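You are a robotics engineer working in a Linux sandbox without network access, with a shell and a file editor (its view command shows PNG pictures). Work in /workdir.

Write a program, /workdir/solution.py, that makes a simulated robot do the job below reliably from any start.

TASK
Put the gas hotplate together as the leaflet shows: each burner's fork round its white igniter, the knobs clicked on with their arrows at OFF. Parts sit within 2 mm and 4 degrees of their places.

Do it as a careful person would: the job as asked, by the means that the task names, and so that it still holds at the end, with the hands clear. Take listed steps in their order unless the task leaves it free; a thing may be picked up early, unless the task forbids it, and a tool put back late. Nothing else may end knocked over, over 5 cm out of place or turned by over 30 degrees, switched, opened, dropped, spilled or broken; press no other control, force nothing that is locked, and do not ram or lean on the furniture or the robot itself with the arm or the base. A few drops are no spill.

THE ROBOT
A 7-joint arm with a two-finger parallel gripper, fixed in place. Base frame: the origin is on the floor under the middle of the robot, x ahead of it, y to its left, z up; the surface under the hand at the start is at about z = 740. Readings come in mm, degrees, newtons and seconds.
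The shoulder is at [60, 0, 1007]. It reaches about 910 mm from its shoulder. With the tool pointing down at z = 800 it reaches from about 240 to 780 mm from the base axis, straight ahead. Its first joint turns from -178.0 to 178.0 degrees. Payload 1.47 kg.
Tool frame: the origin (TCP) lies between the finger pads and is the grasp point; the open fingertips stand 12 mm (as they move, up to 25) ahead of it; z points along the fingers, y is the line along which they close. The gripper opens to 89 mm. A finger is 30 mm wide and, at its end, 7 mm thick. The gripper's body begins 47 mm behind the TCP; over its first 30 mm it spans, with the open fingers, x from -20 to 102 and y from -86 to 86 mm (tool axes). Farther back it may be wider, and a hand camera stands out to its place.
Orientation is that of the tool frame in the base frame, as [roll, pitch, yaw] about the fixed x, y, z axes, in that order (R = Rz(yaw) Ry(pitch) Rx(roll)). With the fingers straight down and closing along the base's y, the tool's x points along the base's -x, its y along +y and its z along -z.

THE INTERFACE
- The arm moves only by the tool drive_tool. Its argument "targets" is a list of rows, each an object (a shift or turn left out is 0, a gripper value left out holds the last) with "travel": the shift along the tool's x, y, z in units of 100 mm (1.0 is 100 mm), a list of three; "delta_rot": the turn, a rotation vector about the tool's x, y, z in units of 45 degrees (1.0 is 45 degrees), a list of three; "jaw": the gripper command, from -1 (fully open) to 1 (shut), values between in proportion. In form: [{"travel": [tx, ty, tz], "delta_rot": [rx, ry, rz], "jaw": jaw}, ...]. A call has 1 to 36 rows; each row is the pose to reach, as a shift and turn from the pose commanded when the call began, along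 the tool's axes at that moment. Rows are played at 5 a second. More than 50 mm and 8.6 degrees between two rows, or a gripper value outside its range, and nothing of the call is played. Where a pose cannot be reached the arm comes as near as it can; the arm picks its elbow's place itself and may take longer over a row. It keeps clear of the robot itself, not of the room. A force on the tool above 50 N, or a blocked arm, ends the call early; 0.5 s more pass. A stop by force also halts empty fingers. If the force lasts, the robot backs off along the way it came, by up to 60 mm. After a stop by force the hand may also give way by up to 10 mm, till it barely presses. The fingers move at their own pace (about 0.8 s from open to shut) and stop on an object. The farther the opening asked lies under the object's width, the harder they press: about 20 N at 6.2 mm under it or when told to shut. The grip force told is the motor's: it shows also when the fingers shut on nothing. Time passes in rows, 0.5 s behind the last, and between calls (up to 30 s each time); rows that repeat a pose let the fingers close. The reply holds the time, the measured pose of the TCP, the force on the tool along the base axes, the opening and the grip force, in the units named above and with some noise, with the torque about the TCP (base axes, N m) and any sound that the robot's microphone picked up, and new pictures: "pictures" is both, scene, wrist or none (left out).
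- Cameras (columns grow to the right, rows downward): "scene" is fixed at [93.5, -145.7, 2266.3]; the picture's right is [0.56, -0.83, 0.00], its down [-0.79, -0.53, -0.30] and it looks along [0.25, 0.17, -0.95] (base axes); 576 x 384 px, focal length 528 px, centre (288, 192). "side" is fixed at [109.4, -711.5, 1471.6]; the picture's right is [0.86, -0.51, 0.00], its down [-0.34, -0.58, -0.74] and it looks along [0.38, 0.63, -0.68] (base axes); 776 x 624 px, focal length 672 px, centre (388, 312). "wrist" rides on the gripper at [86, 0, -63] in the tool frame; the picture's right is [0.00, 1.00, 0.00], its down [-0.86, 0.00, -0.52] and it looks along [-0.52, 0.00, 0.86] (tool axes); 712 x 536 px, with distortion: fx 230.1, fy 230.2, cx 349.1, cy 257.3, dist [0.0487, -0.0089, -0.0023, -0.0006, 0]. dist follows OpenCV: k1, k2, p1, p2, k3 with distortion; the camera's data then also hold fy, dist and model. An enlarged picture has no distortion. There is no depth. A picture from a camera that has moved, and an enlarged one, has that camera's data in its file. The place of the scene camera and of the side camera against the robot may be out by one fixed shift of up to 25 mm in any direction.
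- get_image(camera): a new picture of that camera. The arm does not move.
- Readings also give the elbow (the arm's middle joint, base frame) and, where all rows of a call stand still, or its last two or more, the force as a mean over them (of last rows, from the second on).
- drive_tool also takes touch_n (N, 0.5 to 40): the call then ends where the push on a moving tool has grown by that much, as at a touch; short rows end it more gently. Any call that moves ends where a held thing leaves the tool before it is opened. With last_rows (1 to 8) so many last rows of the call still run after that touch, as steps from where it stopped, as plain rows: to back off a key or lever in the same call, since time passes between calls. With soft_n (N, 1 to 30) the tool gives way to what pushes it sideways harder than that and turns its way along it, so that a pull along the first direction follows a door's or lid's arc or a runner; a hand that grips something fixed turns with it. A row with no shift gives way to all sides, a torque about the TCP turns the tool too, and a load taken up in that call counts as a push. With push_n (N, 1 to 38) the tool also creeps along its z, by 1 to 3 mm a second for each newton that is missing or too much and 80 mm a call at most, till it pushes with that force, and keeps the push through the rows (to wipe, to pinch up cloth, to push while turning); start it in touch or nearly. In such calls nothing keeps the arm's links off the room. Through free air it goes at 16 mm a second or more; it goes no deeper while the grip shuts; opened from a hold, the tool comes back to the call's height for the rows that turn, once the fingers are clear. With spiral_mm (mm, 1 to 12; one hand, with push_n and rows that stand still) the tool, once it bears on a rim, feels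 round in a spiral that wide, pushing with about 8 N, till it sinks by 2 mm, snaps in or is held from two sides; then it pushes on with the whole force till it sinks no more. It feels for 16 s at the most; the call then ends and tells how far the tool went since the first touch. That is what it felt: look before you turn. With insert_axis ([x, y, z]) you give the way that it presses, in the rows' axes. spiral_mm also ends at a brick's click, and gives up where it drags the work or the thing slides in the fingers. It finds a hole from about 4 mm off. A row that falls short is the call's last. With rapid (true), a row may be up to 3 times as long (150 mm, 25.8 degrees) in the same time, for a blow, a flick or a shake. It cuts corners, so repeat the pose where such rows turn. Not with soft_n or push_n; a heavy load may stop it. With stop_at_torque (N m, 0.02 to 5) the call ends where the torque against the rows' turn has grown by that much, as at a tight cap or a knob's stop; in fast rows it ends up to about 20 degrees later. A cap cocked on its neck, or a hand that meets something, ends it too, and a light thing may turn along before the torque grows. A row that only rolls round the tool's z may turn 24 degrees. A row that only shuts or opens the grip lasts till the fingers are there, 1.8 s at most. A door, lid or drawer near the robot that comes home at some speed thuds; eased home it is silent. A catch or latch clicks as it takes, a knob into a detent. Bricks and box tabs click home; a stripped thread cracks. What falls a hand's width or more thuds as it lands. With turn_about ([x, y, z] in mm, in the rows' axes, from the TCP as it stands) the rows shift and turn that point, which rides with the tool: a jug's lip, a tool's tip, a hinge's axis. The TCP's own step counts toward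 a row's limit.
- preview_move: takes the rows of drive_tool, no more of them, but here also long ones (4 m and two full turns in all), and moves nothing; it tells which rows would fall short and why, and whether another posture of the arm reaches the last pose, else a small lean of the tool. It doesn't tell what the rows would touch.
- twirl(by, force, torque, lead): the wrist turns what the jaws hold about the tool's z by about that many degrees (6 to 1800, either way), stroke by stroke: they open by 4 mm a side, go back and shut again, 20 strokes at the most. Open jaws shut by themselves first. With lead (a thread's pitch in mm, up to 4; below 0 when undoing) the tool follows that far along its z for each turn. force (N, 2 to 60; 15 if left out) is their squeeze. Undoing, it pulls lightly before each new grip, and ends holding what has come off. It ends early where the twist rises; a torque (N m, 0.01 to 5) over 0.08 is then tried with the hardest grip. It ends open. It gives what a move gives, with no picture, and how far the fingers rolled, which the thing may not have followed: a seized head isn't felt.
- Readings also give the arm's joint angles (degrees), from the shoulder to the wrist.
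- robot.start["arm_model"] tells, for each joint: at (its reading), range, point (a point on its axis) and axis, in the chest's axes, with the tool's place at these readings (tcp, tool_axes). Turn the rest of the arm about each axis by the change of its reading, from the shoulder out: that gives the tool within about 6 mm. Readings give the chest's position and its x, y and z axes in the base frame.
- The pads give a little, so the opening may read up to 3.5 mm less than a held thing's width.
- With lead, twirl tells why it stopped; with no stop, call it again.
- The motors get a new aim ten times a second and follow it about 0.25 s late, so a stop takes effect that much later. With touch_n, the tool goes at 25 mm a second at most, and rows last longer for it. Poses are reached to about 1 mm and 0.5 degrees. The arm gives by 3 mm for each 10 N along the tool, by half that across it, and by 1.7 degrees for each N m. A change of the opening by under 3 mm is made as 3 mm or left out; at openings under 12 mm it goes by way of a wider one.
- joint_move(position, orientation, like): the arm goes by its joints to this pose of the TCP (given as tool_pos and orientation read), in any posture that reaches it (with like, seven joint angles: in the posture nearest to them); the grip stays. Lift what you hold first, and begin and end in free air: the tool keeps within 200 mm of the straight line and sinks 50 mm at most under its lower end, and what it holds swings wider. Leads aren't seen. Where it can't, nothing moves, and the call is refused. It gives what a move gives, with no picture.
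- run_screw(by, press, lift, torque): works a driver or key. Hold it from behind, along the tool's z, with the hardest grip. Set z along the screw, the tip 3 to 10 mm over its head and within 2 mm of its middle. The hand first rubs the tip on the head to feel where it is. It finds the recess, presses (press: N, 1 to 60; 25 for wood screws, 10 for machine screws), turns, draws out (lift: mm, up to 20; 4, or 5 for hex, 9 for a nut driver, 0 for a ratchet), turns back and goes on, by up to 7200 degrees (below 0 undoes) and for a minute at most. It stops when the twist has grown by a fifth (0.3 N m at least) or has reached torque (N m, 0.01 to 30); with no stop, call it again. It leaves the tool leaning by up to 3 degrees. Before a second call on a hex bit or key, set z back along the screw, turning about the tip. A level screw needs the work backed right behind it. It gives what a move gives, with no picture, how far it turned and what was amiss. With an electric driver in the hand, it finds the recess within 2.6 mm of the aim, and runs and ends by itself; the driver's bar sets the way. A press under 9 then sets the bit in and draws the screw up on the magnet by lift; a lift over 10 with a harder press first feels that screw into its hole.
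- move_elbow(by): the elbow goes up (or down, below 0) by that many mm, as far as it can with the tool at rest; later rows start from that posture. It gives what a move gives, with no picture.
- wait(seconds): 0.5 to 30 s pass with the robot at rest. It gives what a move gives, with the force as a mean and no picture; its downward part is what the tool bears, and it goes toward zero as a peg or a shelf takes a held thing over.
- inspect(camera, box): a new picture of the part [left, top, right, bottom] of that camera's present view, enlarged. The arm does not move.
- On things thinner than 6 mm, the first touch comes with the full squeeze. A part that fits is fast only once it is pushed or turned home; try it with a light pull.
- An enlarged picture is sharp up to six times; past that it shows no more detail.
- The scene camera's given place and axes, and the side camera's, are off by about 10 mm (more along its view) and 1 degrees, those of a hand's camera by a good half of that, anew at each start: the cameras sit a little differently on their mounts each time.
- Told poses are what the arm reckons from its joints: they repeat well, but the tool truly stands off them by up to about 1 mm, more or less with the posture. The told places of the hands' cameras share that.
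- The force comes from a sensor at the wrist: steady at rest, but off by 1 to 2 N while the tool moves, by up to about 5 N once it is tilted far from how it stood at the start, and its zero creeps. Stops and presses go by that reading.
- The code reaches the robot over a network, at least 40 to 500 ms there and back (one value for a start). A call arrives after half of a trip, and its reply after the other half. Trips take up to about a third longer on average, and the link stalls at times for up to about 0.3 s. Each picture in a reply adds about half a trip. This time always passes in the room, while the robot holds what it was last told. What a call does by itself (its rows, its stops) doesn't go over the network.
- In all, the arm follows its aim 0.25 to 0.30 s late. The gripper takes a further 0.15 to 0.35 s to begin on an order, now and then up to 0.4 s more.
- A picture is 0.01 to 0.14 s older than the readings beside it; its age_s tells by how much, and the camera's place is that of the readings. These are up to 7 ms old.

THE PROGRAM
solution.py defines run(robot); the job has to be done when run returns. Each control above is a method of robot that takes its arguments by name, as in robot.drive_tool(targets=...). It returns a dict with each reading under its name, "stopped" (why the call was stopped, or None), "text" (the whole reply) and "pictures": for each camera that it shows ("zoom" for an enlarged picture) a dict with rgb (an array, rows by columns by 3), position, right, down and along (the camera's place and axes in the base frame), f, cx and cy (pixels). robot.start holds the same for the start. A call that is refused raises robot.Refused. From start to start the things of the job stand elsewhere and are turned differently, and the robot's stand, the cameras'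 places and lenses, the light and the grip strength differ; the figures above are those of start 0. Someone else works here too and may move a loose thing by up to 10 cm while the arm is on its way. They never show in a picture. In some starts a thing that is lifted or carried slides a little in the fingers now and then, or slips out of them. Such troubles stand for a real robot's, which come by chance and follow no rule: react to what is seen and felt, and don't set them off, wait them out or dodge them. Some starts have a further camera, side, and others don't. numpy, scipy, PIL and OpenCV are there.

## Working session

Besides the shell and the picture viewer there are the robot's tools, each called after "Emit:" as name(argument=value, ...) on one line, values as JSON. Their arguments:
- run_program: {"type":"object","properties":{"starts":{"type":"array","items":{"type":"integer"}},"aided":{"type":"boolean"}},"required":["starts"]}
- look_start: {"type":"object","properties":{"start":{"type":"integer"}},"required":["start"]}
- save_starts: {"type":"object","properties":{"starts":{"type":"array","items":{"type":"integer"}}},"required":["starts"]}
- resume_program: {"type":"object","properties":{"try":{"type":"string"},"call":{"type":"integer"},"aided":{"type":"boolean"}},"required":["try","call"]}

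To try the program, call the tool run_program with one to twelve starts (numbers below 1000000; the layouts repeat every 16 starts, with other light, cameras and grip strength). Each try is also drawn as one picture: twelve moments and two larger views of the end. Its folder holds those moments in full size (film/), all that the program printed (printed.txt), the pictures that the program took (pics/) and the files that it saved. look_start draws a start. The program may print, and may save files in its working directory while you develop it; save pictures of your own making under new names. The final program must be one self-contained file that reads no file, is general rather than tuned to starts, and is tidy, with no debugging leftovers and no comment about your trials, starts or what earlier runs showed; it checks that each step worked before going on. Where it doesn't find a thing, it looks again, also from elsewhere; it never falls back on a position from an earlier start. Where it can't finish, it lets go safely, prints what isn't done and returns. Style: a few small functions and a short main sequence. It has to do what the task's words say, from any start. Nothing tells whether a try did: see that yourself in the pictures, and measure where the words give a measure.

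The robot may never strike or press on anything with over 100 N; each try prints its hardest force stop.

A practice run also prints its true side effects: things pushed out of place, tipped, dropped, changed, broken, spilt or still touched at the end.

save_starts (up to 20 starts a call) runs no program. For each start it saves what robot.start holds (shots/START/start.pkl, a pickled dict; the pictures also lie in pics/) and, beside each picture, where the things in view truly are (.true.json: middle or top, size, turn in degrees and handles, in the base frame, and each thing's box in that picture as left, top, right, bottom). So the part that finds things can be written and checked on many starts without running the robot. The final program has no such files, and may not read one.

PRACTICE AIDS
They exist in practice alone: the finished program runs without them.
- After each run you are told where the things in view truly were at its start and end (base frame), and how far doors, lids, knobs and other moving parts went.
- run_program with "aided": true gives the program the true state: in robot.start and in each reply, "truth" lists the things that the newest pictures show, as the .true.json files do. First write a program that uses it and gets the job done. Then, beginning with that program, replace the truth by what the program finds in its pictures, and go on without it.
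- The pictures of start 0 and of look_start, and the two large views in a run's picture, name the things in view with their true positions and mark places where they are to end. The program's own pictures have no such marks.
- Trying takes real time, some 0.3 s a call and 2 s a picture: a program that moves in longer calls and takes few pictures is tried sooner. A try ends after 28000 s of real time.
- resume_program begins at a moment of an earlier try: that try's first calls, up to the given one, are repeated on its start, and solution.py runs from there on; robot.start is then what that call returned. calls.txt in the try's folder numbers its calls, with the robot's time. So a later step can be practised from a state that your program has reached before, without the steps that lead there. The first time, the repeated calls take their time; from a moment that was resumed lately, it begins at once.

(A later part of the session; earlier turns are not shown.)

```bash
cd /workdir; ls; cat build.sh; wc -l src/*.py; cat src/f_job.py
```

```text
__pycache__
build.sh
cal1.pkl
cal1b.pkl
cases.pkl
cases2.pkl
dbg
dev.py
devlib.py
geo.py
gr.sh
lg.sh
m.py
mk2.py
mkcases.py
mkflip.py
pics
rec.sh
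refine.py
rows149.pkl
rows191.pkl
rows234.pkl
runs
sheet.py
shots
show.py
solution.py
src
src_v15
src_v17
src_v18
src_v19
src_v20
src_v21
src_v22
src_v23
src_v23b
src_v24
src_v25
src_v26
src_v27
start0
t1.py
t10.py
t11.py
t12.py
t13.py
t14.py
t15.py
t16.py
t17.py
t18.py
t19.py
t2.py
t20.py
t21.py
t22.py
t23.py
t24.py
t25.py
t26.out
t26.pkl
t26.py
t26all.pkl
t27.py
t28.py
t29.py
t3.py
t30.err
t30.out
t30.py
t31.py
t32.py
t33.py
t34.py
t35.py
t36.py
t37.py
t38.py
t39.py
t4.py
t40.py
t41.py
t42.py
t43.py
t44.py
t45.py
t46.py
t47.py
t48.py
t49.pkl
t49.py
t5.py
t50.pkl
t50.py
t51.py
t52.py
t53.py
t54.py
t55.py
t56.py
t57.py
t58.pkl
t58.py
t59.py
t6.py
t60.py
t61.py
t7.py
t8.py
t9.py
v
#!/bin/bash
cd /workdir; cat src/[a-y]*.py "$@" > solution.py; python -m py_compile solution.py && wc -l solution.py
   74 src/a_geometry.py
  223 src/b_parts.py
  154 src/c_arm.py
  218 src/d_vision.py
   99 src/e_survey.py
  100 src/f_job.py
  163 src/g_find.py
  189 src/g_hunt.py
  261 src/h_handle.py
  115 src/i_main.py
 1596 total
# ---------------------------------------------------------------- moving about

TABLE = 740
CLEARANCE = 16
SAG = 0.13      # a load may droop by this share of its distance from the fingers


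def depth_in(heights, points):
    """How deep points lie under a map of heights."""
    column, row = np.moveaxis(cells(points), -1, 0)
    return heights[row, column] - points[..., 2]


class Job:
    """What is known of the hotplate, its parts and the table, and what the hand holds."""

    def __init__(self, robot):
        self.arm = Arm(robot)
        self.eye = Eye(robot, self.arm)
        self.parts = leaflet_parts()
        self.base = None        # the hotplate's pose
        self.floor = TABLE
        self.table = self.leaflet = np.zeros(MAP.shape[:2])
        self.load = None        # the part in the fingers
        self.held = None        # its pose in the tool frame
        self.random = np.random.default_rng(0)

    def seat(self, part):
        return self.base @ frame(*part.seat)

    def nearest_seat(self, part):
        """The part's seat, turned as nearly like the part as its shape allows."""
        turn = heading(inv(self.seat(part)) @ part.pose)
        return self.seat(part) @ spin(turn - wrap(turn, part.period) if part.period else turn)

    def is_within(self, part, shift, turn):
        """Whether a part lies level on its seat, within this shift and turn."""
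        error = values_of(inv(self.nearest_seat(part)) @ part.pose)
        return norm(error[:2]) < shift and abs(error[2]) < 2.5 and norm(error[3:5]) < 3 and abs(error[5]) < turn

    def is_at_seat(self, part, pose):
        return norm((pose - self.seat(part))[:3, 3]) < 10

    def on_table(self, points):
        column, row = np.moveaxis(cells(points), -1, 0)
        return self.table[row, column].all()

    def hotplate_cells(self):
        return cells(apply(self.base, np.c_[OUTLINE, np.zeros(4)]))

    def heights(self, margin, leave_out=()):
        """A map of how high things stand within a margin of each place."""
        if self.base is None:
            return np.full(MAP.shape[:2], TABLE + DECK + 100.0)
        heights = np.full(MAP.shape[:2], self.floor, np.float32)
        cv2.fillConvexPoly(heights, self.hotplate_cells(), self.floor + DECK)
        parts = [part for part in self.parts if part.pose is not None and part not in leave_out]
        points = np.vstack([apply(self.base, FITTING_TOPS)] + [apply(part.pose, part.points) for part in parts])
        np.maximum.at(heights, tuple(cells(points).T[::-1]), points[:, 2])
        round_patch = cv2.getStructuringElement(cv2.MORPH_ELLIPSE, (2 * (margin // CELL) + 1,) * 2)
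        return np.maximum(cv2.dilate(heights, round_patch), self.floor + self.leaflet)


def swing_room(job):
    """How much higher than other loads the load is kept over the hotplate: a grate may yet swing down."""
    return max(60 - 1.3 * lean(job.arm.pose @ job.held), 0) if job.load.is_grate else 0


def travel(job, goal, opening=None):
    """Takes the hand, with what it holds, up, over everything on the way and within reach, and down to the goal."""
    arm = job.arm
    points, heights = hand_points(max(arm.width, opening or 0)), job.heights(24, [job.load])
    if job.load:
        load = apply(job.held, job.load.points)
        points = np.vstack([points, load + SAG * norm(load[:, :2], axis=1, keepdims=True) * UP])
        heights += swing_room(job) * (heights - job.leaflet > job.floor + DECK - 1)
    path = np.array([arm.aim] + arm.path(goal, 28))
    apart = abs(np.subtract.outer(np.arange(len(path)), np.arange(len(path))))
    wrists = wrist_of(raised(path, 50))
    inward = np.max(1.2 * (norm(wrists, axis=1) - 625) - 12 * apart, axis=1).clip(0, 12 * apart[[0, -1]].min(axis=0))
    path[:, :2, 3] -= inward[:, None] * unit(wrists[:, :2])
    needs = np.maximum(depth_in(heights, apply(path, points)).max(axis=1) + CLEARANCE, 0)
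    lifts = np.max(needs - 25 * np.maximum(apart - 1, 0), axis=1)
    path = [raised(pose, lift) for pose, lift in zip(path, lifts)]
    arm.insist(arm.follow(between(arm.aim, path[0], 25) + path + between(path[-1], goal, 25) + [goal] * 2, opening))


def untwist(job):
    """Goes up into free air, rolling the hand if a joint is at its end, and there back to the arm's plain posture."""
    arm, angle = job.arm, np.radians(bearing(job.arm.aim))
    rest = SHOULDER + (420 * np.cos(angle), 420 * np.sin(angle), 60)
    for roll in (0, 50, -100):
        with suppress(Trouble):
            travel(job, frame(*rest - arm.aim[:3, 3]) @ arm.aim @ spin(roll))
            break
    if norm(arm.pose[:3, 3] - rest) > 115:
        raise Trouble("the arm does not get up into free air")
    arm.untwist(hand_pose(rest))
```

```bash
cd /workdir; cat src/i_main.py
```

```text
# ---------------------------------------------------------------- the job

MOST_STEPS = 25
CREEP = 0.65    # a part with play on its seat comes to rest this far along the tool's x from where it is aimed


def is_seated(job, part):
    """A part is held to less than the allowed 2 mm while it is still easy to better."""
    if part.is_knob:
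        return part.clicked and job.is_within(part, 3, 3)
    grated = not part.is_grate and any(other.done and other.is_grate for other in job.parts)
    return job.is_within(part, np.clip(1 + 0.15 * (part.shifts + part.done), 1.45 * grated, 2), 3)


def is_covered(job, part):
    return np.mean(depth_in(job.heights(2, [part]), apply(part.pose, part.face_points)) > 2) > 0.3


def review(job):
    """Looks whether the parts that show on the hotplate are still on their seats."""
    for part in sorted(job.parts, key=lambda part: part.seat[1::-1]):
        if part.done and not is_covered(job, part):
            try:
                measure_seated(job, part)
            except Trouble:
                part.lost = True
            part.done = not part.lost and is_seated(job, part)


def in_the_way(job, part):
    """The later parts that have to come off before a part can be brought on to its seat."""
    if part.lost:
        return []
    later = [other for other in job.parts[job.parts.index(part) + 1:] if other.pose is not None]
    if job.is_within(part, 4, 12) and not is_covered(job, part):
        later = [other for other in later if other.is_grate]
    return [other for other in later if other.pose[2, 3] > job.floor + DECK / 2
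            and norm((other.pose - job.seat(part))[:2, 3]) < other.radii[1] + part.radii[1]]


def put_on(job, part):
    """Takes a part to its seat, or shifts it there if it is nearly there; then measures where it has come to rest."""
    nearly = job.is_within(part, 4, 12)
    part.shifts += nearly
    if not nearly:
        make_handy(job, part)
    grip, place, _ = plan(job, part, part.pose, job.nearest_seat(part) if nearly else job.seat(part), lifted=not nearly)
    shift = place @ inv(part.pose)
    pick_up(job, part, grip, part.width)
    if nearly:
        job.arm.go(shift @ part.pose @ inv(job.held), step=1, touch_n=8)
    else:
        carry_to(job, place if part.has_front else place @ grip @ frame(-CREEP) @ inv(grip))
    if part.is_knob:
        press_home(job)
    let_go(job)
    part.pose = place
    measure_seated(job, part)


def advance(job, part, blocks):
    """One step with a part: finding it, taking it out of the way, turning it upright or putting it on."""
    if job.arm.is_twisted() or part.lost:
        untwist(job)
    if part.has_front and part.steps == 1 and not part.lost:
        measure_turn(job, part)
    if part.lost:
        check_hotplate(job)
        find_again(job, part)
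        review(job)
    elif blocks or (lies_badly(job, part) and not job.is_within(part, 4, 12)):
        set_aside(job, part)
    else:
        put_on(job, part)
    part.done = not part.lost and is_seated(job, part)


def assemble(job, parts):
    """Works on the first of these parts that is not on its seat, until there is none."""
    while part := next((part for part in parts if not part.done), None):
        blockers = in_the_way(job, part)
        part = [part, *blockers][-1]
        part.steps, part.done = part.steps + 1, False
        if part.steps > MOST_STEPS:
            raise Trouble(f"the {part.name} could not be put on")
        try:
            advance(job, part, bool(blockers))
            if all(part.done for part in parts):
                review(job)
        except Trouble as trouble:
            print(f"Trying again: {trouble}")
            part.lost, part.done = True, False
            put_down(job)


def survey(job):
    for offset in (0, 12, -12):
        with suppress(Trouble):
            views = look_over_table(job, offset)
            measure_hotplate(job, views)
            return find_parts(job, views)
    raise Trouble("the hotplate was not found")


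def run(robot):
    job = Job(robot)
    try:
        survey(job)
        assemble(job, job.parts[:10])       # the burners are checked before the grates cover them
        assemble(job, job.parts)
        print("The hotplate is put together.")
    except Trouble as trouble:
        print(f"Stopped: {trouble}. Not in place:", ", ".join(part.name for part in job.parts if not part.done))
    with suppress(Trouble):
        put_down(job)
```

```bash
cd /workdir; cat src/b_parts.py; ls runs | tail -8; ls runs/*041* | head -30
```

```text
# ---------------------------------------------------------------- the hotplate and its parts
# A shape is a list of edge samples. Each holds four corners of the solid's cross-section (the one
# that stands out most, as seen from the camera, makes the edge), the edge's direction, its shade
# (1 where the solid is brighter than what lies beside it, -1 where darker, 0 if unknown) and the
# side from which it is seen.

TOP, BOTH, BOTTOM = 1, 0, -1


def samples(points, along, section, side, shade):
    out = np.cross(along, UP)
    corners = [points + way * out + z * UP for way, z in (section * 4)[:4]]
    return np.stack(corners + [along, np.tile((shade, side, 0), (len(along), 1))], axis=1)


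def circle(section, side=BOTH, shade=0, hole=False, at=(0, 0)):
    """The outline of a turned solid, or of a hole in one; section lists (radius, height)."""
    count = int(np.clip(section[0][0] * 3.1, 31, 101))
    angle = np.arange(count) * 2 * np.pi / count
    way = -1 if hole else 1
    along = way * np.c_[-np.sin(angle), np.cos(angle), 0 * angle]
    return samples(np.r_[at, 0.0], along, [(way * r, z) for r, z in section], side, shade)


def line(start, end, section, side, shade, step):
    """A straight edge with the solid on its left; section lists (way to the right, height)."""
    start, end = np.r_[start, 0.0], np.r_[end, 0.0]
    count = max(2, int(norm(end - start) / step))
    points = start + np.outer((np.arange(count) + 0.5) / count, end - start)
    return samples(points, np.tile(unit(end - start), (count, 1)), section, side, shade)


def bar(start, end, half, low, high, shade, step):
    """Both long edges of a level bar."""
    section = [(half, low), (half, high)]
    return np.vstack([line(start, end, section, BOTH, shade, step), line(end, start, section, BOTH, shade, step)])


def drip_ring(outer, inner):
    return np.vstack([circle([(outer, 0), (outer, 14)]), circle([(outer - 2, 14)], TOP, 1, hole=True),
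                      circle([(inner + 1.2, 0), (inner, 7.5)], hole=True), circle([(inner + 2, 6.5)], TOP)])


def burner_body(flange, dot, top):
    root, end = -flange - 1, -flange - 12.1
    prongs = [bar((x, root), (x, root - 10.5), 2.5, 14, 17.8, 1, 1) for x in (-6.4, 6.4)]
    tips = [line((x - 2, end), (x + 2, end), [(0, 14), (0, 17.8)], BOTH, 1, 1) for x in (-6.4, 6.4)]
    upper = [circle([(dot, top)], TOP, -1), circle([(flange, 17.8)], TOP)]
    lower = [circle([(flange - 2, 14)], BOTTOM), circle([(14, 1), (14, 13)], BOTTOM),
             circle([(9.4, 0)], BOTTOM, hole=True)]
    return np.vstack([circle([(flange - 2, 14), (flange, 16), (flange, 17.8)])] + upper + lower + prongs + tips)


def flame_ring(outer, inner, top, bore):
    return np.vstack([circle([(outer, 0), (outer, top)]), circle([(bore, 0), (inner, top)], hole=True),
                      circle([(outer, top)], TOP), circle([(inner, top)], TOP, hole=True),
                      circle([(outer, 0)], BOTTOM), circle([(bore, 0)], BOTTOM, hole=True)])


def cap(outer, boss, inner=None):
    edges = [circle([(outer, 6), (outer, 12), (outer - 2, 14)], BOTH, -1), circle([(outer - 2, 14)], TOP, 1),
             circle([(boss, 0)], BOTTOM), circle([(boss + 1, 0), (boss + 1, 6)], BOTTOM)]
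    if inner:
        edges.append(circle([(inner, 0), (inner, 14)], hole=True))
    return np.vstack(edges)


def grate(half):
    edges = []
    for x, y in ((1, 0), (0, 1), (-1, 0), (0, -1)):
        out, side = np.array([x, y]), np.array([-y, x])
        edges.append(bar(half * out - (half - 6) * side, half * out + (half - 6) * side, 3.3, 25.3, 31.5, -1, 7))
        edges.append(bar(32 * out, (half - 5) * out, 3.4, 58.3, 66, -1, 5))
        edges.append(circle([(4, 0), (4, 12)], BOTTOM, -1, at=half * (out + side))[::4])
    return np.vstack(edges)


def knob():
    arrow = [(0, 14.3), (-4.5, 5.5), (-1.9, 5.5), (-1.9, -2.8), (1.9, -2.8), (1.9, 5.5), (4.5, 5.5)]
    edges = [line(a, b, [(0, 27.1)], TOP, 1, 1) for a, b in zip(arrow, arrow[1:] + arrow[:1])]
    edges += [bar((0, -15), (0, 15), 5.7, 15, 25.8, 0, 3), bar((-4, 0), (4, 0), 16.4, 15, 25.8, 0, 2)]
    return np.vstack(edges + [circle([(17.9, 0), (17.9, 12), (15.9, 14)]), circle([(3.5, 0)], BOTTOM, 1, hole=True)])


@dataclass(eq=False)
class Part:
    """A part, in its own frame: the origin is the middle of its underside."""
    name: str
    shape: np.ndarray
    colour: str
    radii: tuple        # inner and outer radius of the face that shows this colour
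    face: float         # that face's height
    hold: tuple         # where the fingertips go, as for frame; they close along y
    width: float        # the opening when it is held there
    waist: tuple        # a place (x, y, z) that can be gripped whichever way up it lies, and the opening there
    seat: tuple         # its place on the hotplate
    entry: float        # it may meet the hotplate from this far over its seat
    period: int = 0     # the least turn that leaves it the same; 0 for a round part
    gap: float = 0      # on its seat, the fingers can hold it only so much higher
    release: float = 7  # the fingers open by this much to let it go
    pose: np.ndarray = None
    lost: bool = False
    touched: bool = False
    clicked: bool = False
    done: bool = False
    steps: int = 0      # how often it has been looked for or handled
    shifts: int = 0     # how often it has been shifted on its seat

    @property
    def is_grate(self):
        return self.period == 90

    @property
    def is_knob(self):
        return self.colour == "red"

    @property
    def has_front(self):
        """Whether it has a fork or an arrow that must point one way."""
        return self.period == 360

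    @property
    def is_wide(self):
        return self.radii[1] > 60

    @property
    def may_have_toppled(self):
        """A wide part stays top up. So does one that the hand has left alone, as a rule."""
        return not self.is_wide and (self.touched or self.steps > 4)

    def depth(self, points):
        """How far points (x, y) lie inside the face that shows the part's colour."""
        inner, outer = self.radii
        radius = norm(points, np.inf if self.is_grate else 2, axis=-1)
        return np.minimum(outer - radius, radius - inner if inner else outer)

    @cached_property
    def face_points(self):
        grid = np.mgrid[-99.5:100:3, -99.5:100:3].reshape(2, -1).T
        return np.insert(grid[self.depth(grid) > 1], 2, self.face, axis=1)

    @cached_property
    def middle(self):
        return frame(0, 0, self.points[:, 2].max() / 2)

    @cached_property
    def points(self):
        """Points all over the part."""
        return np.unique(np.vstack([self.shape[:, :4].reshape(-1, 3), self.face_points]).round(), axis=0)


# The hotplate's frame: the origin is on its top, under the large burner; y points away from the knobs.
DECK = 60
OUTLINE = [(-120, -194), (340, -194), (340, 116), (-120, 116)]
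LARGE, SMALL = (0, 0), (235, 0)
PLATES = [(LARGE, 62), (SMALL, 40)]
IGNITERS = [(0, -57), (235, -35)]
STEMS = [(-50, -151), (50, -151), (235, -151)]
SOCKETS = [(x + i * half, j * half) for x, half in ((0, 97), (235, 78)) for i in (-1, 1) for j in (-1, 1)]
FITTING_TOPS = [(*at, top) for places, top in ((IGNITERS, 37), ([LARGE, SMALL] + STEMS, 18), (SOCKETS, 6))
                for at in places]
PLATE_EDGES = np.vstack([circle([(r - 0.2, 0), (r - 0.2, 3.8), (r - 1.4, 5)], shade=-1, at=at) for at, r in PLATES])
FITTING_EDGES = np.vstack([circle([(11, 0), (11, 6)], at=at) for at in SOCKETS]
                          + [circle([(8, 6)], at=at) for at in SOCKETS]
                          + [circle([(12, 0), (12, 3)], at=at) for at in STEMS])


def leaflet_parts():
    """The loose parts, in the order in which the leaflet puts them on."""
    return [
        Part("large drip ring", drip_ring(89, 62.4), "white", (63, 89), 9,
             (0, 87.4, 4), 3, (0, 74.8, 4, 28), (*LARGE, 0), 38),
        Part("small drip ring", drip_ring(67.3, 40.8), "white", (41, 67), 9,
             (0, 65.4, 4), 3.5, (0, 52.6, 4, 29), (*SMALL, 0), 38),
        Part("large burner body", burner_body(50, 4.9, 31), "white", (0, 50), 18,
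             (0, 0, 19.5), 18, (0, 0, 3, 27), (*LARGE, 5.5), 19, 360),
        Part("small burner body", burner_body(28, 12.5, 28.7), "white", (0, 28), 18,
             (0, 0, 19.5), 33, (0, 0, 3, 27), (*SMALL, 5.5), 19, 360),
        Part("inner flame crown", flame_ring(15.8, 10.6, 21, 10.4), "brass", (9.5, 16), 21,
             (0, 0, 6), 31, (0, 0, 10, 31), (*LARGE, 25.5), 12),
        Part("large flame ring", flame_ring(48.6, 37.3, 17, 39.5), "brass", (36.3, 48), 17,
             (0, 41.3, 3), 14, (0, 41.3, 7, 15), (*LARGE, 25.5), 22, gap=5),
        Part("small flame ring", flame_ring(26.9, 18.2, 17, 18), "brass", (17, 26.5), 17,
             (0, 0, 4), 53, (0, 0, 8, 53), (*SMALL, 25.5), 12),
        Part("inner burner disc", cap(18, 7.8), "black", (0, 18), 12,
             (0, 0, 4), 36, (0, 0, 8, 36), (*LARGE, 40.5), 7),
        Part("black ring cap", cap(50.8, 37, 35), "black", (35, 50), 12,
             (0, 41.2, 7.7), 19, (0, 41.2, 8, 20), (*LARGE, 36.5), 19, release=3.5),
        Part("small burner disc", cap(29, 15.2), "black", (0, 29), 12,
             (0, 0, 4), 58, (0, 0, 8, 58), (*SMALL, 36.5), 7),
        Part("large grate", grate(97), "black", (94, 100), 29,
             (44, 0, 54, 0, -12), 7, (42, 0, 59, 7), (*LARGE, 0), 16, 90),
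        Part("small grate", grate(78), "black", (75, 81), 29,
             (44, 0, 54), 7, (42, 0, 59, 7), (*SMALL, 0), 16, 90),
    ] + [Part("red gas knob", knob(), "red", (0, 18), 14,
              (0, 0, 14.5), 12, (0, 0, 7, 36), (*at, 3), 14, 360) for at in STEMS]


TILTS = np.array([0, 12, 20, 26, 32, 38, 44])


def grips(part, lifted=True):
    """The tool's poses on a part's hold: by turn about the part, by side of the camera, by tilt (camera up).

    A grate that is only to slide is taken farther out, which is easier to reach."""
    hold = (part.radii[0] - 16, 0, 54) if part.is_grate and not lifted else part.hold
    turns = [90] if part.is_knob else range(0, 360, 90 if part.is_grate else 10)
    deeper = np.minimum(TILTS / 4, hold[2] - 3) * (hold[1] > 0)
    tilted = [frame(-max(15 - tilt / 2, 5), 0, depth, 0, tilt) @ frame(15, 0, -tip_depth(part.width))
              for tilt, depth in zip(TILTS, deeper)]
    return np.array([[spin(turn) @ frame(*hold) @ spin(side) @ frame(0, 0, 0, 180) @ tilted for side in (180, 0)]
                     for turn in turns])


def waist_grips(part, aside, bite):
    """The tool's poses on a part's waist, from every side; the fingertips go so far aside of it and beyond it."""
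    *place, width = part.waist
    tool = frame(aside, 0, bite - tip_depth(width))
    pitched = np.array([frame(0, 0, 0, 0, pitch) @ tool for pitch in range(0, 360, 10)])
    return np.vstack([spin(turn) @ frame(*place, 0, 0, side) @ pitched
                      for turn in range(0, 360, 90 if part.is_grate else 15) for side in (180, 0)])


041_start289
041_start290
041_start293
041_start294
041_start295
041_start297
041_start300
041_start313
runs/041_start289:
calls.txt
film
film.png
log.pkl
log.txt
pics
printed.txt
solution.py

runs/041_start290:
calls.txt
film
film.png
log.pkl
log.txt
pics
printed.txt
solution.py

runs/041_start293:
calls.txt
film
film.png
log.pkl
log.txt
pics
printed.txt
solution.py
```

```bash
cd /workdir; cat src/g_find.py; cat src/h_handle.py
```

```text
# ---------------------------------------------------------------- looking

SURE = 0.9      # one picture is proof enough that a part is seated, if it shows it this near its seat


def look_over_table(job, offset):
    side = np.sign(bearing(job.arm.pose)) or 1
    views = []
    for angle in np.radians(np.array([50, 25, 0, -25, -50]) * side + offset):
        travel(job, hand_pose(SHOULDER + (420 * np.cos(angle), 420 * np.sin(angle), 55), 0, 35), WIDEST)
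        views.append(job.eye.look())
    return views


def look_at(job, spot, points, distance, rolls):
    """Pictures of some points from above a spot, one for each roll of the hand, which waits there for the next."""
    tilts, farther = np.reshape(np.meshgrid(TILTS, (0, 60, 120, 200)), (2, -1))
    poses = np.array([[hand_pose(spot, 0, tilt) @ spin(roll) @ frame(-25, 0, -distance - more) for roll in rolls]
                      for tilt, more in zip(tilts, farther)])
    for pose in poses[np.argmin(strain(poses).max(axis=1) + 0.5 * tilts + farther)]:
        travel(job, pose, WIDEST)
        yield job.eye.look(points)


def square(spot, reach):
    return spot + reach * np.array([(x, y, 0) for x in (-1, 1) for y in (-1, 1)])


def look_round(job, spot, reach, distance):
    """Pictures from three sides of all that lies within reach of a spot."""
    rolls = [-65, 0, 65] if wrist_roll(job.arm.aim) < 0 else [65, 0, -65]
    return list(look_at(job, spot, square(spot, reach), distance, rolls))


def measure_hotplate(job, views):
    """Finds the hotplate and calibrates the hand camera on it."""
    base, views = find_hotplate(views, TABLE + DECK), []
    for at, height, roll, tilt in ((LARGE, 140, -110, 0), (LARGE, 160, 0, 32), (LARGE, 150, 55, -20),
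                                   (SMALL, 150, 110, 20), (SMALL, 130, 0, 0), (SMALL, 150, -55, -20)):
        travel(job, hand_pose(apply(base, [(*at, height)])[0], roll, tilt))
        views.append(job.eye.look(extent(PLATE_EDGES, base, 15)))
    base, quality = calibrate(job.eye, views, base)
    if quality < 0.7:
        raise Trouble("the hotplate could not be measured")
    job.base, job.floor = base, base[2, 3] - DECK


def check_hotplate(job):
    """Measures the hotplate again by its sockets and stems. If it has been shifted, so has all that sits on it."""
    fittings, views = apply(job.base, np.insert(SOCKETS + STEMS, 2, 0, axis=1)), []
    for (at, _), roll in zip(PLATES, (-60, 60)):
        spot = apply(job.base, [(at[0], -40, 0)])[0]
        travel(job, hand_pose(spot + 170 * UP, roll), WIDEST)
        views += [job.eye.look(square(fitting, 30)) for fitting in fittings if norm(fitting - spot) < 175]
    middle = frame(*np.mean(SOCKETS + STEMS, axis=0))
    fits = [fit(FITTING_EDGES, views, job.base, (size, size, 0, 0, 0, size / 4), middle) for size in (2, 9)]
    base, quality = max(fits, key=lambda found: found[1])
    if quality > 0.3 and norm(apply(base @ inv(job.base), fittings) - fittings, axis=1).max() > 0.9:
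        for part in job.parts:
            if part.done:
                part.pose = base @ inv(job.base) @ part.pose
        job.base = base


def anchored(job, view, part):
    """A picture just taken, with its place set right against the hotplate by the sockets nearest to a part's seat."""
    sockets = sorted(SOCKETS, key=lambda at: norm(np.subtract(at, part.seat[:2])))[:4]
    views = [job.eye.look(square(socket, 30)) for socket in apply(job.base, np.insert(sockets, 2, 0, axis=1))]
    base, quality = fit(FITTING_EDGES, views, job.base, (2, 2, 1, 0, 0, 0.5), frame(*np.mean(sockets, axis=0)))
    if quality > 0.35:
        view.tool = job.base @ inv(base) @ view.tool
    return view


def find_parts(job, views):
    """Notes where the loose parts lie on the table, largest first."""
    job.table, job.leaflet = table_and_leaflet(views, job.base)
    free = job.table.copy()
    for part in sorted(job.parts, key=lambda part: -part.radii[1]):
        part.pose = find_part(part, views, job.floor, free)
        part.lost = part.pose is None
        if not part.lost and not part.is_grate:
            cv2.circle(free, cells(part.pose[:3, 3]), int(part.radii[1] + 6) // CELL, 0, -1)


def best_fit(part, views, guesses, spreads, pivot=np.eye(4), least=0.33):
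    """The pose that the pictures confirm best, of those near the guesses. The first spread is preferred."""
    fits = [(*fit(part.shape, views, guess, spread, pivot), rank)
            for guess in guesses for rank, spread in enumerate(spreads)]
    pose, quality, _ = max(fits, key=lambda found: found[1] - 0.04 * found[2])
    if quality < least:
        raise Trouble(f"the {part.name} is not where it should be")
    return pose


def levelled(part, pose):
    """A pose turned about the part's middle till it is level, top up or top down."""
    level = spin(heading(pose)) @ frame(0, 0, 0, 0, 180 * (lean(pose) > 90))
    return frame(*(pose @ part.middle)[:3, 3]) @ level @ inv(part.middle)


def grounded(job, part, pose, reach):
    """A pose brought on to the table or the hotplate's top, if it is within reach of one."""
    height = apply(pose, part.points)[:, 2].min() - job.floor
    gap = min(height, height - DECK, key=abs)
    return raised(pose, -gap) if abs(gap) < reach or height < 0 else pose


def settled(job, part, pose):
    """A measured pose brought to rest: no deeper than the part's seat, or level on the ground if it is nearly so."""
    if job.is_at_seat(part, pose):
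        sunk = (job.seat(part) - pose)[2, 3]
        return raised(pose, sunk) if 0 < sunk < 4 else pose
    level = levelled(part, pose)
    points = apply(level, part.points)
    is_level = abs(points - apply(pose, part.points)).max() < 2.5 or points[:, 2].min() < job.floor
    return grounded(job, part, level if is_level else pose, 4)


def measure(job, part, *spreads):
    """Takes a picture of a part that lies about where it is thought to, and notes its true pose."""
    view = job.eye.look(extent(part.shape, part.pose, 16))
    part.pose = best_fit(part, [view], [part.pose], spreads)


def measure_turn(job, part):
    """Looks at a part from above to see how it is turned."""
    view, = look_at(job, part.pose[:3, 3], extent(part.shape, part.pose, 26), 125, [0])
    part.pose = best_fit(part, [view], [part.pose @ spin(turn) for turn in range(0, 360, 24)], [(4, 4, 0.3, 0, 0, 10)])


def measure_seated(job, part):
    """Notes the true pose of a part that should be on its seat. In doubt, it is looked at from three sides."""
    guess, spot, turn = part.pose, (part.pose @ part.middle)[:3, 3], 2 * bool(part.period)
    spreads = (1.5, 1.5, 1.5, 2, 2, turn), (4, 4, 2.5, 6, 6, 2 * turn)
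    views = [anchored(job, view, part) for view in look_at(job, spot, extent(part.shape, guess, 16), 130, [0])]
    with suppress(Trouble):
        part.pose = settled(job, part, best_fit(part, views, [guess], spreads, least=0.42))
        if job.is_within(part, SURE, 2):
            return
    views += [anchored(job, view, part) for view in look_at(job, spot, extent(part.shape, guess, 16), 130, [-65, 65])]
    part.pose = settled(job, part, best_fit(part, views, [guess], spreads))


def measure_load(job):
    """Notes how the part sits in the fingers; it may have slid or swung in them."""
    part = job.load
    view = job.eye.look(extent(part.shape, job.arm.pose @ job.held, 14))
    turn = 2 if part.period else 0.5
    spreads = (2, 0.7, 1.5, 2, 4, turn), (3, 0.7, 5, 6, 6, turn), (3, 0.7, 3, 2, 16, turn)
    swings = (0, -44, -22, 22, 44) if part.is_grate else (0,)
    guesses = [view.tool @ job.held @ pinch(job) @ frame(0, 0, 0, 0, swing) @ inv(pinch(job)) for swing in swings]
    job.held = inv(view.tool) @ best_fit(part, [view], guesses, spreads, pinch(job))


def pinch(job):
    """Where the load turns between the pads, as a pose in its frame. A grate turns about the end of the bar held."""
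    pose = inv(job.held) @ frame(0, 0, tip_depth(job.arm.width) - 8)
    if job.load.is_grate:
        pose[:3, 3] = *34 * np.round(unit(pose[:2, 3])), 62
    return pose


# ---------------------------------------------------------------- handling the parts

PLAY = 10        # the fingers open this much wider than a part
EMPTY = 0.7      # under this opening they hold nothing


def clash(job, tools, width, leave_out):
    """How much the open hand, at these poses, runs into other things or comes near them."""
    spots = apply(tools, hand_points(width + PLAY))
    return sum(weight * np.clip(depth_in(job.heights(margin, leave_out), spots) + 2, 0, 10).sum(axis=-1)
               for margin, weight in ((4, 1), (12, 0.1)))


def grip_costs(job, part, tools, width, leave_out):
    """How awkward tool poses are for taking or leaving a part. Each mishap adds some chance to the choice."""
    costs = strain(tools) + strain(raised(tools, 70)) + 0.03 * abs(wrist_roll(tools))
    costs += clash(job, tools, width, leave_out)
    return costs + job.random.uniform(0, 2 * max(part.steps - 3, 0), costs.shape)


def plan(job, part, start, end, lifted=True):
    """The grip that suits the arm best at both ends of a move, the part's pose at the end, and the cost.

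    Knobs, and parts that are held off their middle, are lifted only with the fingers about upright."""
    options = raised(grips(part, lifted), part.gap * job.is_at_seat(part, start))
    stack = [other for other in job.parts if other.done and other.seat[:2] == part.seat[:2]]
    taking = grip_costs(job, part, start @ options, part.width, [part])
    putting = grip_costs(job, part, end @ options, part.width, stack + [part])
    total = taking[:, None] + putting + 0.7 * TILTS
    if lifted and (any(part.hold[:2]) or part.is_knob):
        total += TILTS ** 2 / (2 if part.is_grate else 6)
    if part.has_front or not lifted:
        total[~np.eye(len(taking), dtype=bool)] = np.inf
    first, last, side, tilt = np.unravel_index(total.argmin(), total.shape)
    grip, end_grip = options[[first, last], side, tilt]
    return grip, end @ end_grip @ inv(grip), total.min()


def drawn_back(tool, by):
    """A tool pose moved upward in the plane of the pads."""
    return frame(*by * unit(UP - tool[:3, 1] * tool[2, 1])) @ tool


def pick_up(job, part, grip, width):
    arm, turn = job.arm, 3 * bool(part.period)
    play = part.release + 2 if job.is_at_seat(part, part.pose) else PLAY
    travel(job, drawn_back(part.pose @ grip, 60), width + play)
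    measure(job, part, (3, 3, 0.5, 0, 0, turn), (12, 12, 0.5, 0, 0, 3 * turn))
    tool, part.touched = part.pose @ grip, True
    if not (arm.go(drawn_back(tool, 24), step=20) and arm.go(tool, step=3, touch_n=5)):
        if norm((arm.pose - tool)[:3, 3]) > 2.5:
            raise Trouble(f"the fingers met something on their way to the {part.name}")
        arm.go(raised(arm.aim, 1.5))
    arm.set_fingers(0)
    if not max(width - 4.5, EMPTY) < arm.width < width + 4:
        raise Trouble(f"the fingers did not close on the {part.name}")
    centring = frame(0, -(inv(arm.pose) @ tool)[1, 3])
    job.load, job.held, arm.heard = part, centring @ inv(arm.pose) @ part.pose, ""


def lift_clear(job):
    """Lifts a wide load, watching how it sags, until all of it hangs free."""
    heights = job.heights(6, [job.load])
    for _ in range(4):
        job.arm.insist(job.arm.go(raised(job.arm.aim, 45), step=10))
        measure_load(job)
        if depth_in(heights, apply(job.arm.pose @ job.held, job.load.points)).max() < -8:
            return


def let_go(job):
    """Opens the fingers and draws them clear: upward, or backward from a part that will topple towards them."""
    arm = job.arm
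    opening, clear = max(arm.width + (job.load.release if job.load else 7), 14), drawn_back(arm.aim, 60)
    if job.load:
        job.load.pose = arm.pose @ job.held
        if lean(job.load.pose) > 30 and arm.width > EMPTY and not job.load.is_grate:
            opening, clear = arm.width + 20, arm.aim @ frame(0, 0, -80)
    job.load = None
    arm.set_fingers(opening)
    arm.follow(between(arm.aim, clear, 12) + [clear] * 2)


def headroom(job, tools):
    """By how much all things are cleared by the hand, drawn back or not, and by the forearm behind it."""
    hand = hand_points(WIDEST)
    hand = depth_in(job.heights(20, [job.load]), apply(tools, np.vstack([hand, hand[-125:] - 80 * UP])))
    forearm = SHOULDER + wrist_of(tools)[:, None] * np.linspace(1, 0.5, 6)[:, None] - 60 * UP
    return -np.hstack([hand, depth_in(job.heights(110, [job.load]), forearm)]).max(axis=1)


def free_place(job):
    """The tool's pose for leaving the load on a free spot of the table, as nearly upright as the hand allows."""
    part, count = job.load, 6000
    room = cv2.distanceTransform(np.uint8(job.table & (job.heights(0, [part]) < job.floor + 1)), cv2.DIST_L2, 3) * CELL
    odds = np.minimum(np.float64(room), part.radii[1] + 50).ravel() ** 4
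    spots = job.random.choice(len(odds), count, p=odds / odds.sum())
    middles = np.insert(MAP.reshape(-1, 2)[spots], 2, job.floor, axis=1)
    rolls, tilts = job.random.uniform((-130, -20), (130, 85), (count, 2)).T
    tools = np.array(list(map(hand_pose, middles, rolls, tilts)))
    tools[:, :3, 3] += middles - (tools @ job.held @ part.middle)[:, :3, 3]
    load = apply(tools @ job.held, part.points[::5])
    lifts = np.maximum(depth_in(job.heights(6, [part]), load).max(axis=1), 2 - headroom(job, tools))
    tools[:, 2, 3] += lifts
    drops = load[..., 2].min(axis=1) + lifts - job.floor
    cramp = np.maximum(part.radii[1] + 70 - room.ravel()[spots], 0)
    leans = lean(tools @ job.held)
    costs = leans + 3 * np.maximum(leans - 68, 0) + drops + cramp / 2
    return tools[np.argmin(costs + strain(tools) + strain(raised(tools, 120)))]


def put_down(job):
    """Puts what is still in the fingers on the table, and lets go."""
    arm = job.arm
    if job.load and arm.width > EMPTY:
        way = 200
        with suppress(Trouble):
            travel(job, raised(free_place(job), 100))
            arm.raise_elbow()
            arm.touches(raised(arm.aim, CLEARANCE - 100), step=5, touch_n=12)
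            way = CLEARANCE + 2
        if arm.width > EMPTY:
            arm.go(raised(arm.aim, -way), step=3, touch_n=4)
    let_go(job)


def turning_grip(job, part):
    """The grip on a part's waist from which the hand can best turn it upright."""
    width, tilts = part.waist[3], np.radians(range(-20, 66, 5))
    choices = []
    for aside, bite in ((-8, 2), (0, 3), (8, 2), (-7, 5), (0, 6), (7, 5), (0, 9)):
        options = waist_grips(part, aside, bite)
        lowest = apply(part.pose @ options, hand_points(width + PLAY))[..., 2].min(axis=1)
        options = options[(lean(part.pose @ options) > 120) & (lowest > job.floor + 0.5)]
        inside, boxes = apply(inv(options), part.points), hand_boxes(width + PLAY / 2)
        fouling = sum(np.all((inside > low) & (inside < high), axis=-1).sum(axis=1) for low, high in boxes)
        upright = np.clip(options[:, 2, :3] @ [np.sin(tilts), 0 * tilts, -np.cos(tilts)], -1, 1).max(axis=1)
        costs = grip_costs(job, part, part.pose @ options, width, [part]) + np.degrees(np.arccos(upright))
        choices += zip(costs + 10 * fouling - 2 * bite, options)
    if not choices:
        raise Trouble(f"the {part.name} offers no hold")
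    return min(choices, key=lambda choice: choice[0])[1]


def lies_badly(job, part):
    """Whether a part lies so that its usual hold cannot well be taken."""
    is_hemmed_in = not part.is_wide and clash(job, part.pose @ grips(part), part.width, [part]).min() > 100
    return lean(part.pose) > 50 or is_hemmed_in


def set_aside(job, part):
    """Takes a part, however it lies, and lays it on the table with its top up, or nearer to that."""
    if lies_badly(job, part):
        pick_up(job, part, turning_grip(job, part), part.waist[3])
    else:
        pick_up(job, part, plan(job, part, part.pose, job.seat(part))[0], part.width)
    if part.is_wide:
        lift_clear(job)
    put_down(job)
    part.lost = True


def handy_place(job, part):
    """A place to which the part can slide freely, and from which it is easily taken to its seat."""
    heights, outline = job.heights(14, [part]), part.points * (1, 1, 0)
    shifts = [(0, 0)] + [way * np.array([np.cos(angle), np.sin(angle)]) for way in (40, 80, 120, 160, 200)
                         for angle in np.radians(bearing(part.pose) + 180 + np.array([-40, -20, 0, 20, 40]))]
    places = []
    for shift in shifts:
        on_the_way = np.array([frame(*share * np.array(shift)) for share in np.linspace(0.2, 1, 6)])
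        swept = apply(on_the_way @ part.pose, outline)
        if not any(shift) or (depth_in(heights, swept).max() < 4 and job.on_table(swept)):
            places += [frame(*shift) @ part.pose @ spin(turn) for turn in ((0, 90) if part.is_knob else (0,))]
    costs = [plan(job, part, place, job.seat(part))[2] + 0.1 * norm((place - part.pose)[:2, 3]) for place in places]
    return places[np.argmin(costs)]


def make_handy(job, part):
    """Slides a part nearer, or turns it, if the arm cannot well take it to its seat as it lies on the table."""
    is_handy = plan(job, part, part.pose, job.seat(part))[2] < (20 if part.is_grate else 38)
    if is_handy or part.pose[2, 3] > job.floor + 4 or lean(part.pose) > 4:
        return
    place = handy_place(job, part)
    if not np.allclose(place, part.pose):
        grip, place, _ = plan(job, part, part.pose, place, lifted=False)
        pick_up(job, part, grip, part.width)
        job.arm.follow(job.arm.path(raised(place, 1) @ inv(job.held), 10))
        let_go(job)
        measure(job, part, (4, 4, 0.5, 0, 0, 4 * bool(part.period)))


def landing(job, place, share=1):
    """The load's pose as it first meets its place: a grate may hang askew, and then lands on its far feet."""
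    if not job.load.is_grate:
        return place
    pose, side = job.arm.pose @ job.held, np.round(unit(pinch(job)[:2, 3]))
    sag = np.degrees(np.arcsin(pose[2, :2] @ side))
    feet = frame(*-side * (job.load.radii[1] + 1), 4)
    return place @ feet @ frame(0, 0, 0, *share * sag * np.cross([*side, 0], UP)) @ inv(feet)


def swing_level(job, place):
    """Sets a hanging grate's far feet into their sockets, then lowers its near side while it turns in the fingers."""
    arm, shares = job.arm, np.linspace(1, 0, 16)
    poses = np.array([landing(job, place, share) for share in shares])
    spots = (poses @ pinch(job))[:, :3, 3]
    tool = poses[0] @ inv(job.held)
    arm.go(raised(tool, -2), step=2, touch_n=3)
    slack = np.clip(arm.aim[2, 3] - tool[2, 3], 0, 3)
    tools = np.array([frame(*spot - spots[0] + share * slack * UP) @ tool for spot, share in zip(spots, shares)])
    arm.follow(tools, touch_n=18)
    reached = norm(tools[:, :3, 3] - arm.pose[:3, 3], axis=1).argmin()
    job.held = inv(tools[reached]) @ poses[reached]
    measure_load(job)


def offset_from(job, place):
    """How far the load is beside a place, and how far over it."""
    shift = (inv(place) @ job.arm.pose @ job.held)[:3, 3]
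    return norm(shift[:2]), shift[2] - job.load.gap


def lower_on_to(job, place):
    """Lowers the load from over its place, by touch. Tells whether it has come to bear there."""
    arm = job.arm
    if arm.touches(raised(landing(job, place), job.load.entry + 2) @ inv(job.held), step=5, touch_n=8):
        return False
    for _ in range(2):
        if lean(landing(job, place)) > 2.5:
            swing_level(job, place)
    if lean(landing(job, place)) > 5:
        return False
    if arm.touches(raised(place, -4) @ inv(job.held), step=2, touch_n=4) and offset_from(job, place)[1] > 4:
        arm.play([arm.aim] * 2, push_n=6, spiral_mm=3, insert_axis=(-UP @ arm.aim[:3, :3]).tolist())
    if arm.width < EMPTY:
        raise Trouble(f"the {job.load.name} slipped out")
    return max(offset_from(job, place)) < 4 or "snap" in arm.heard


def carry_to(job, place):
    part, part.clicked = job.load, False
    for attempt in range(3):
        if part.is_wide and (attempt == 0 or part.is_grate):
            lift_clear(job)
        travel(job, raised(landing(job, place), part.entry + 16 + 1.3 * swing_room(job)) @ inv(job.held))
        measure_load(job)
        if lower_on_to(job, place):
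            return
    raise Trouble(f"the {part.name} does not go on to its seat")


def press_home(job):
    arm = job.arm
    for force in (30, 40):
        arm.go(raised(arm.aim, -24), step=2, touch_n=force)
        job.load.clicked |= "snap" in arm.heard
        if job.load.clicked:
            return
    raise Trouble("the knob does not click on")
```

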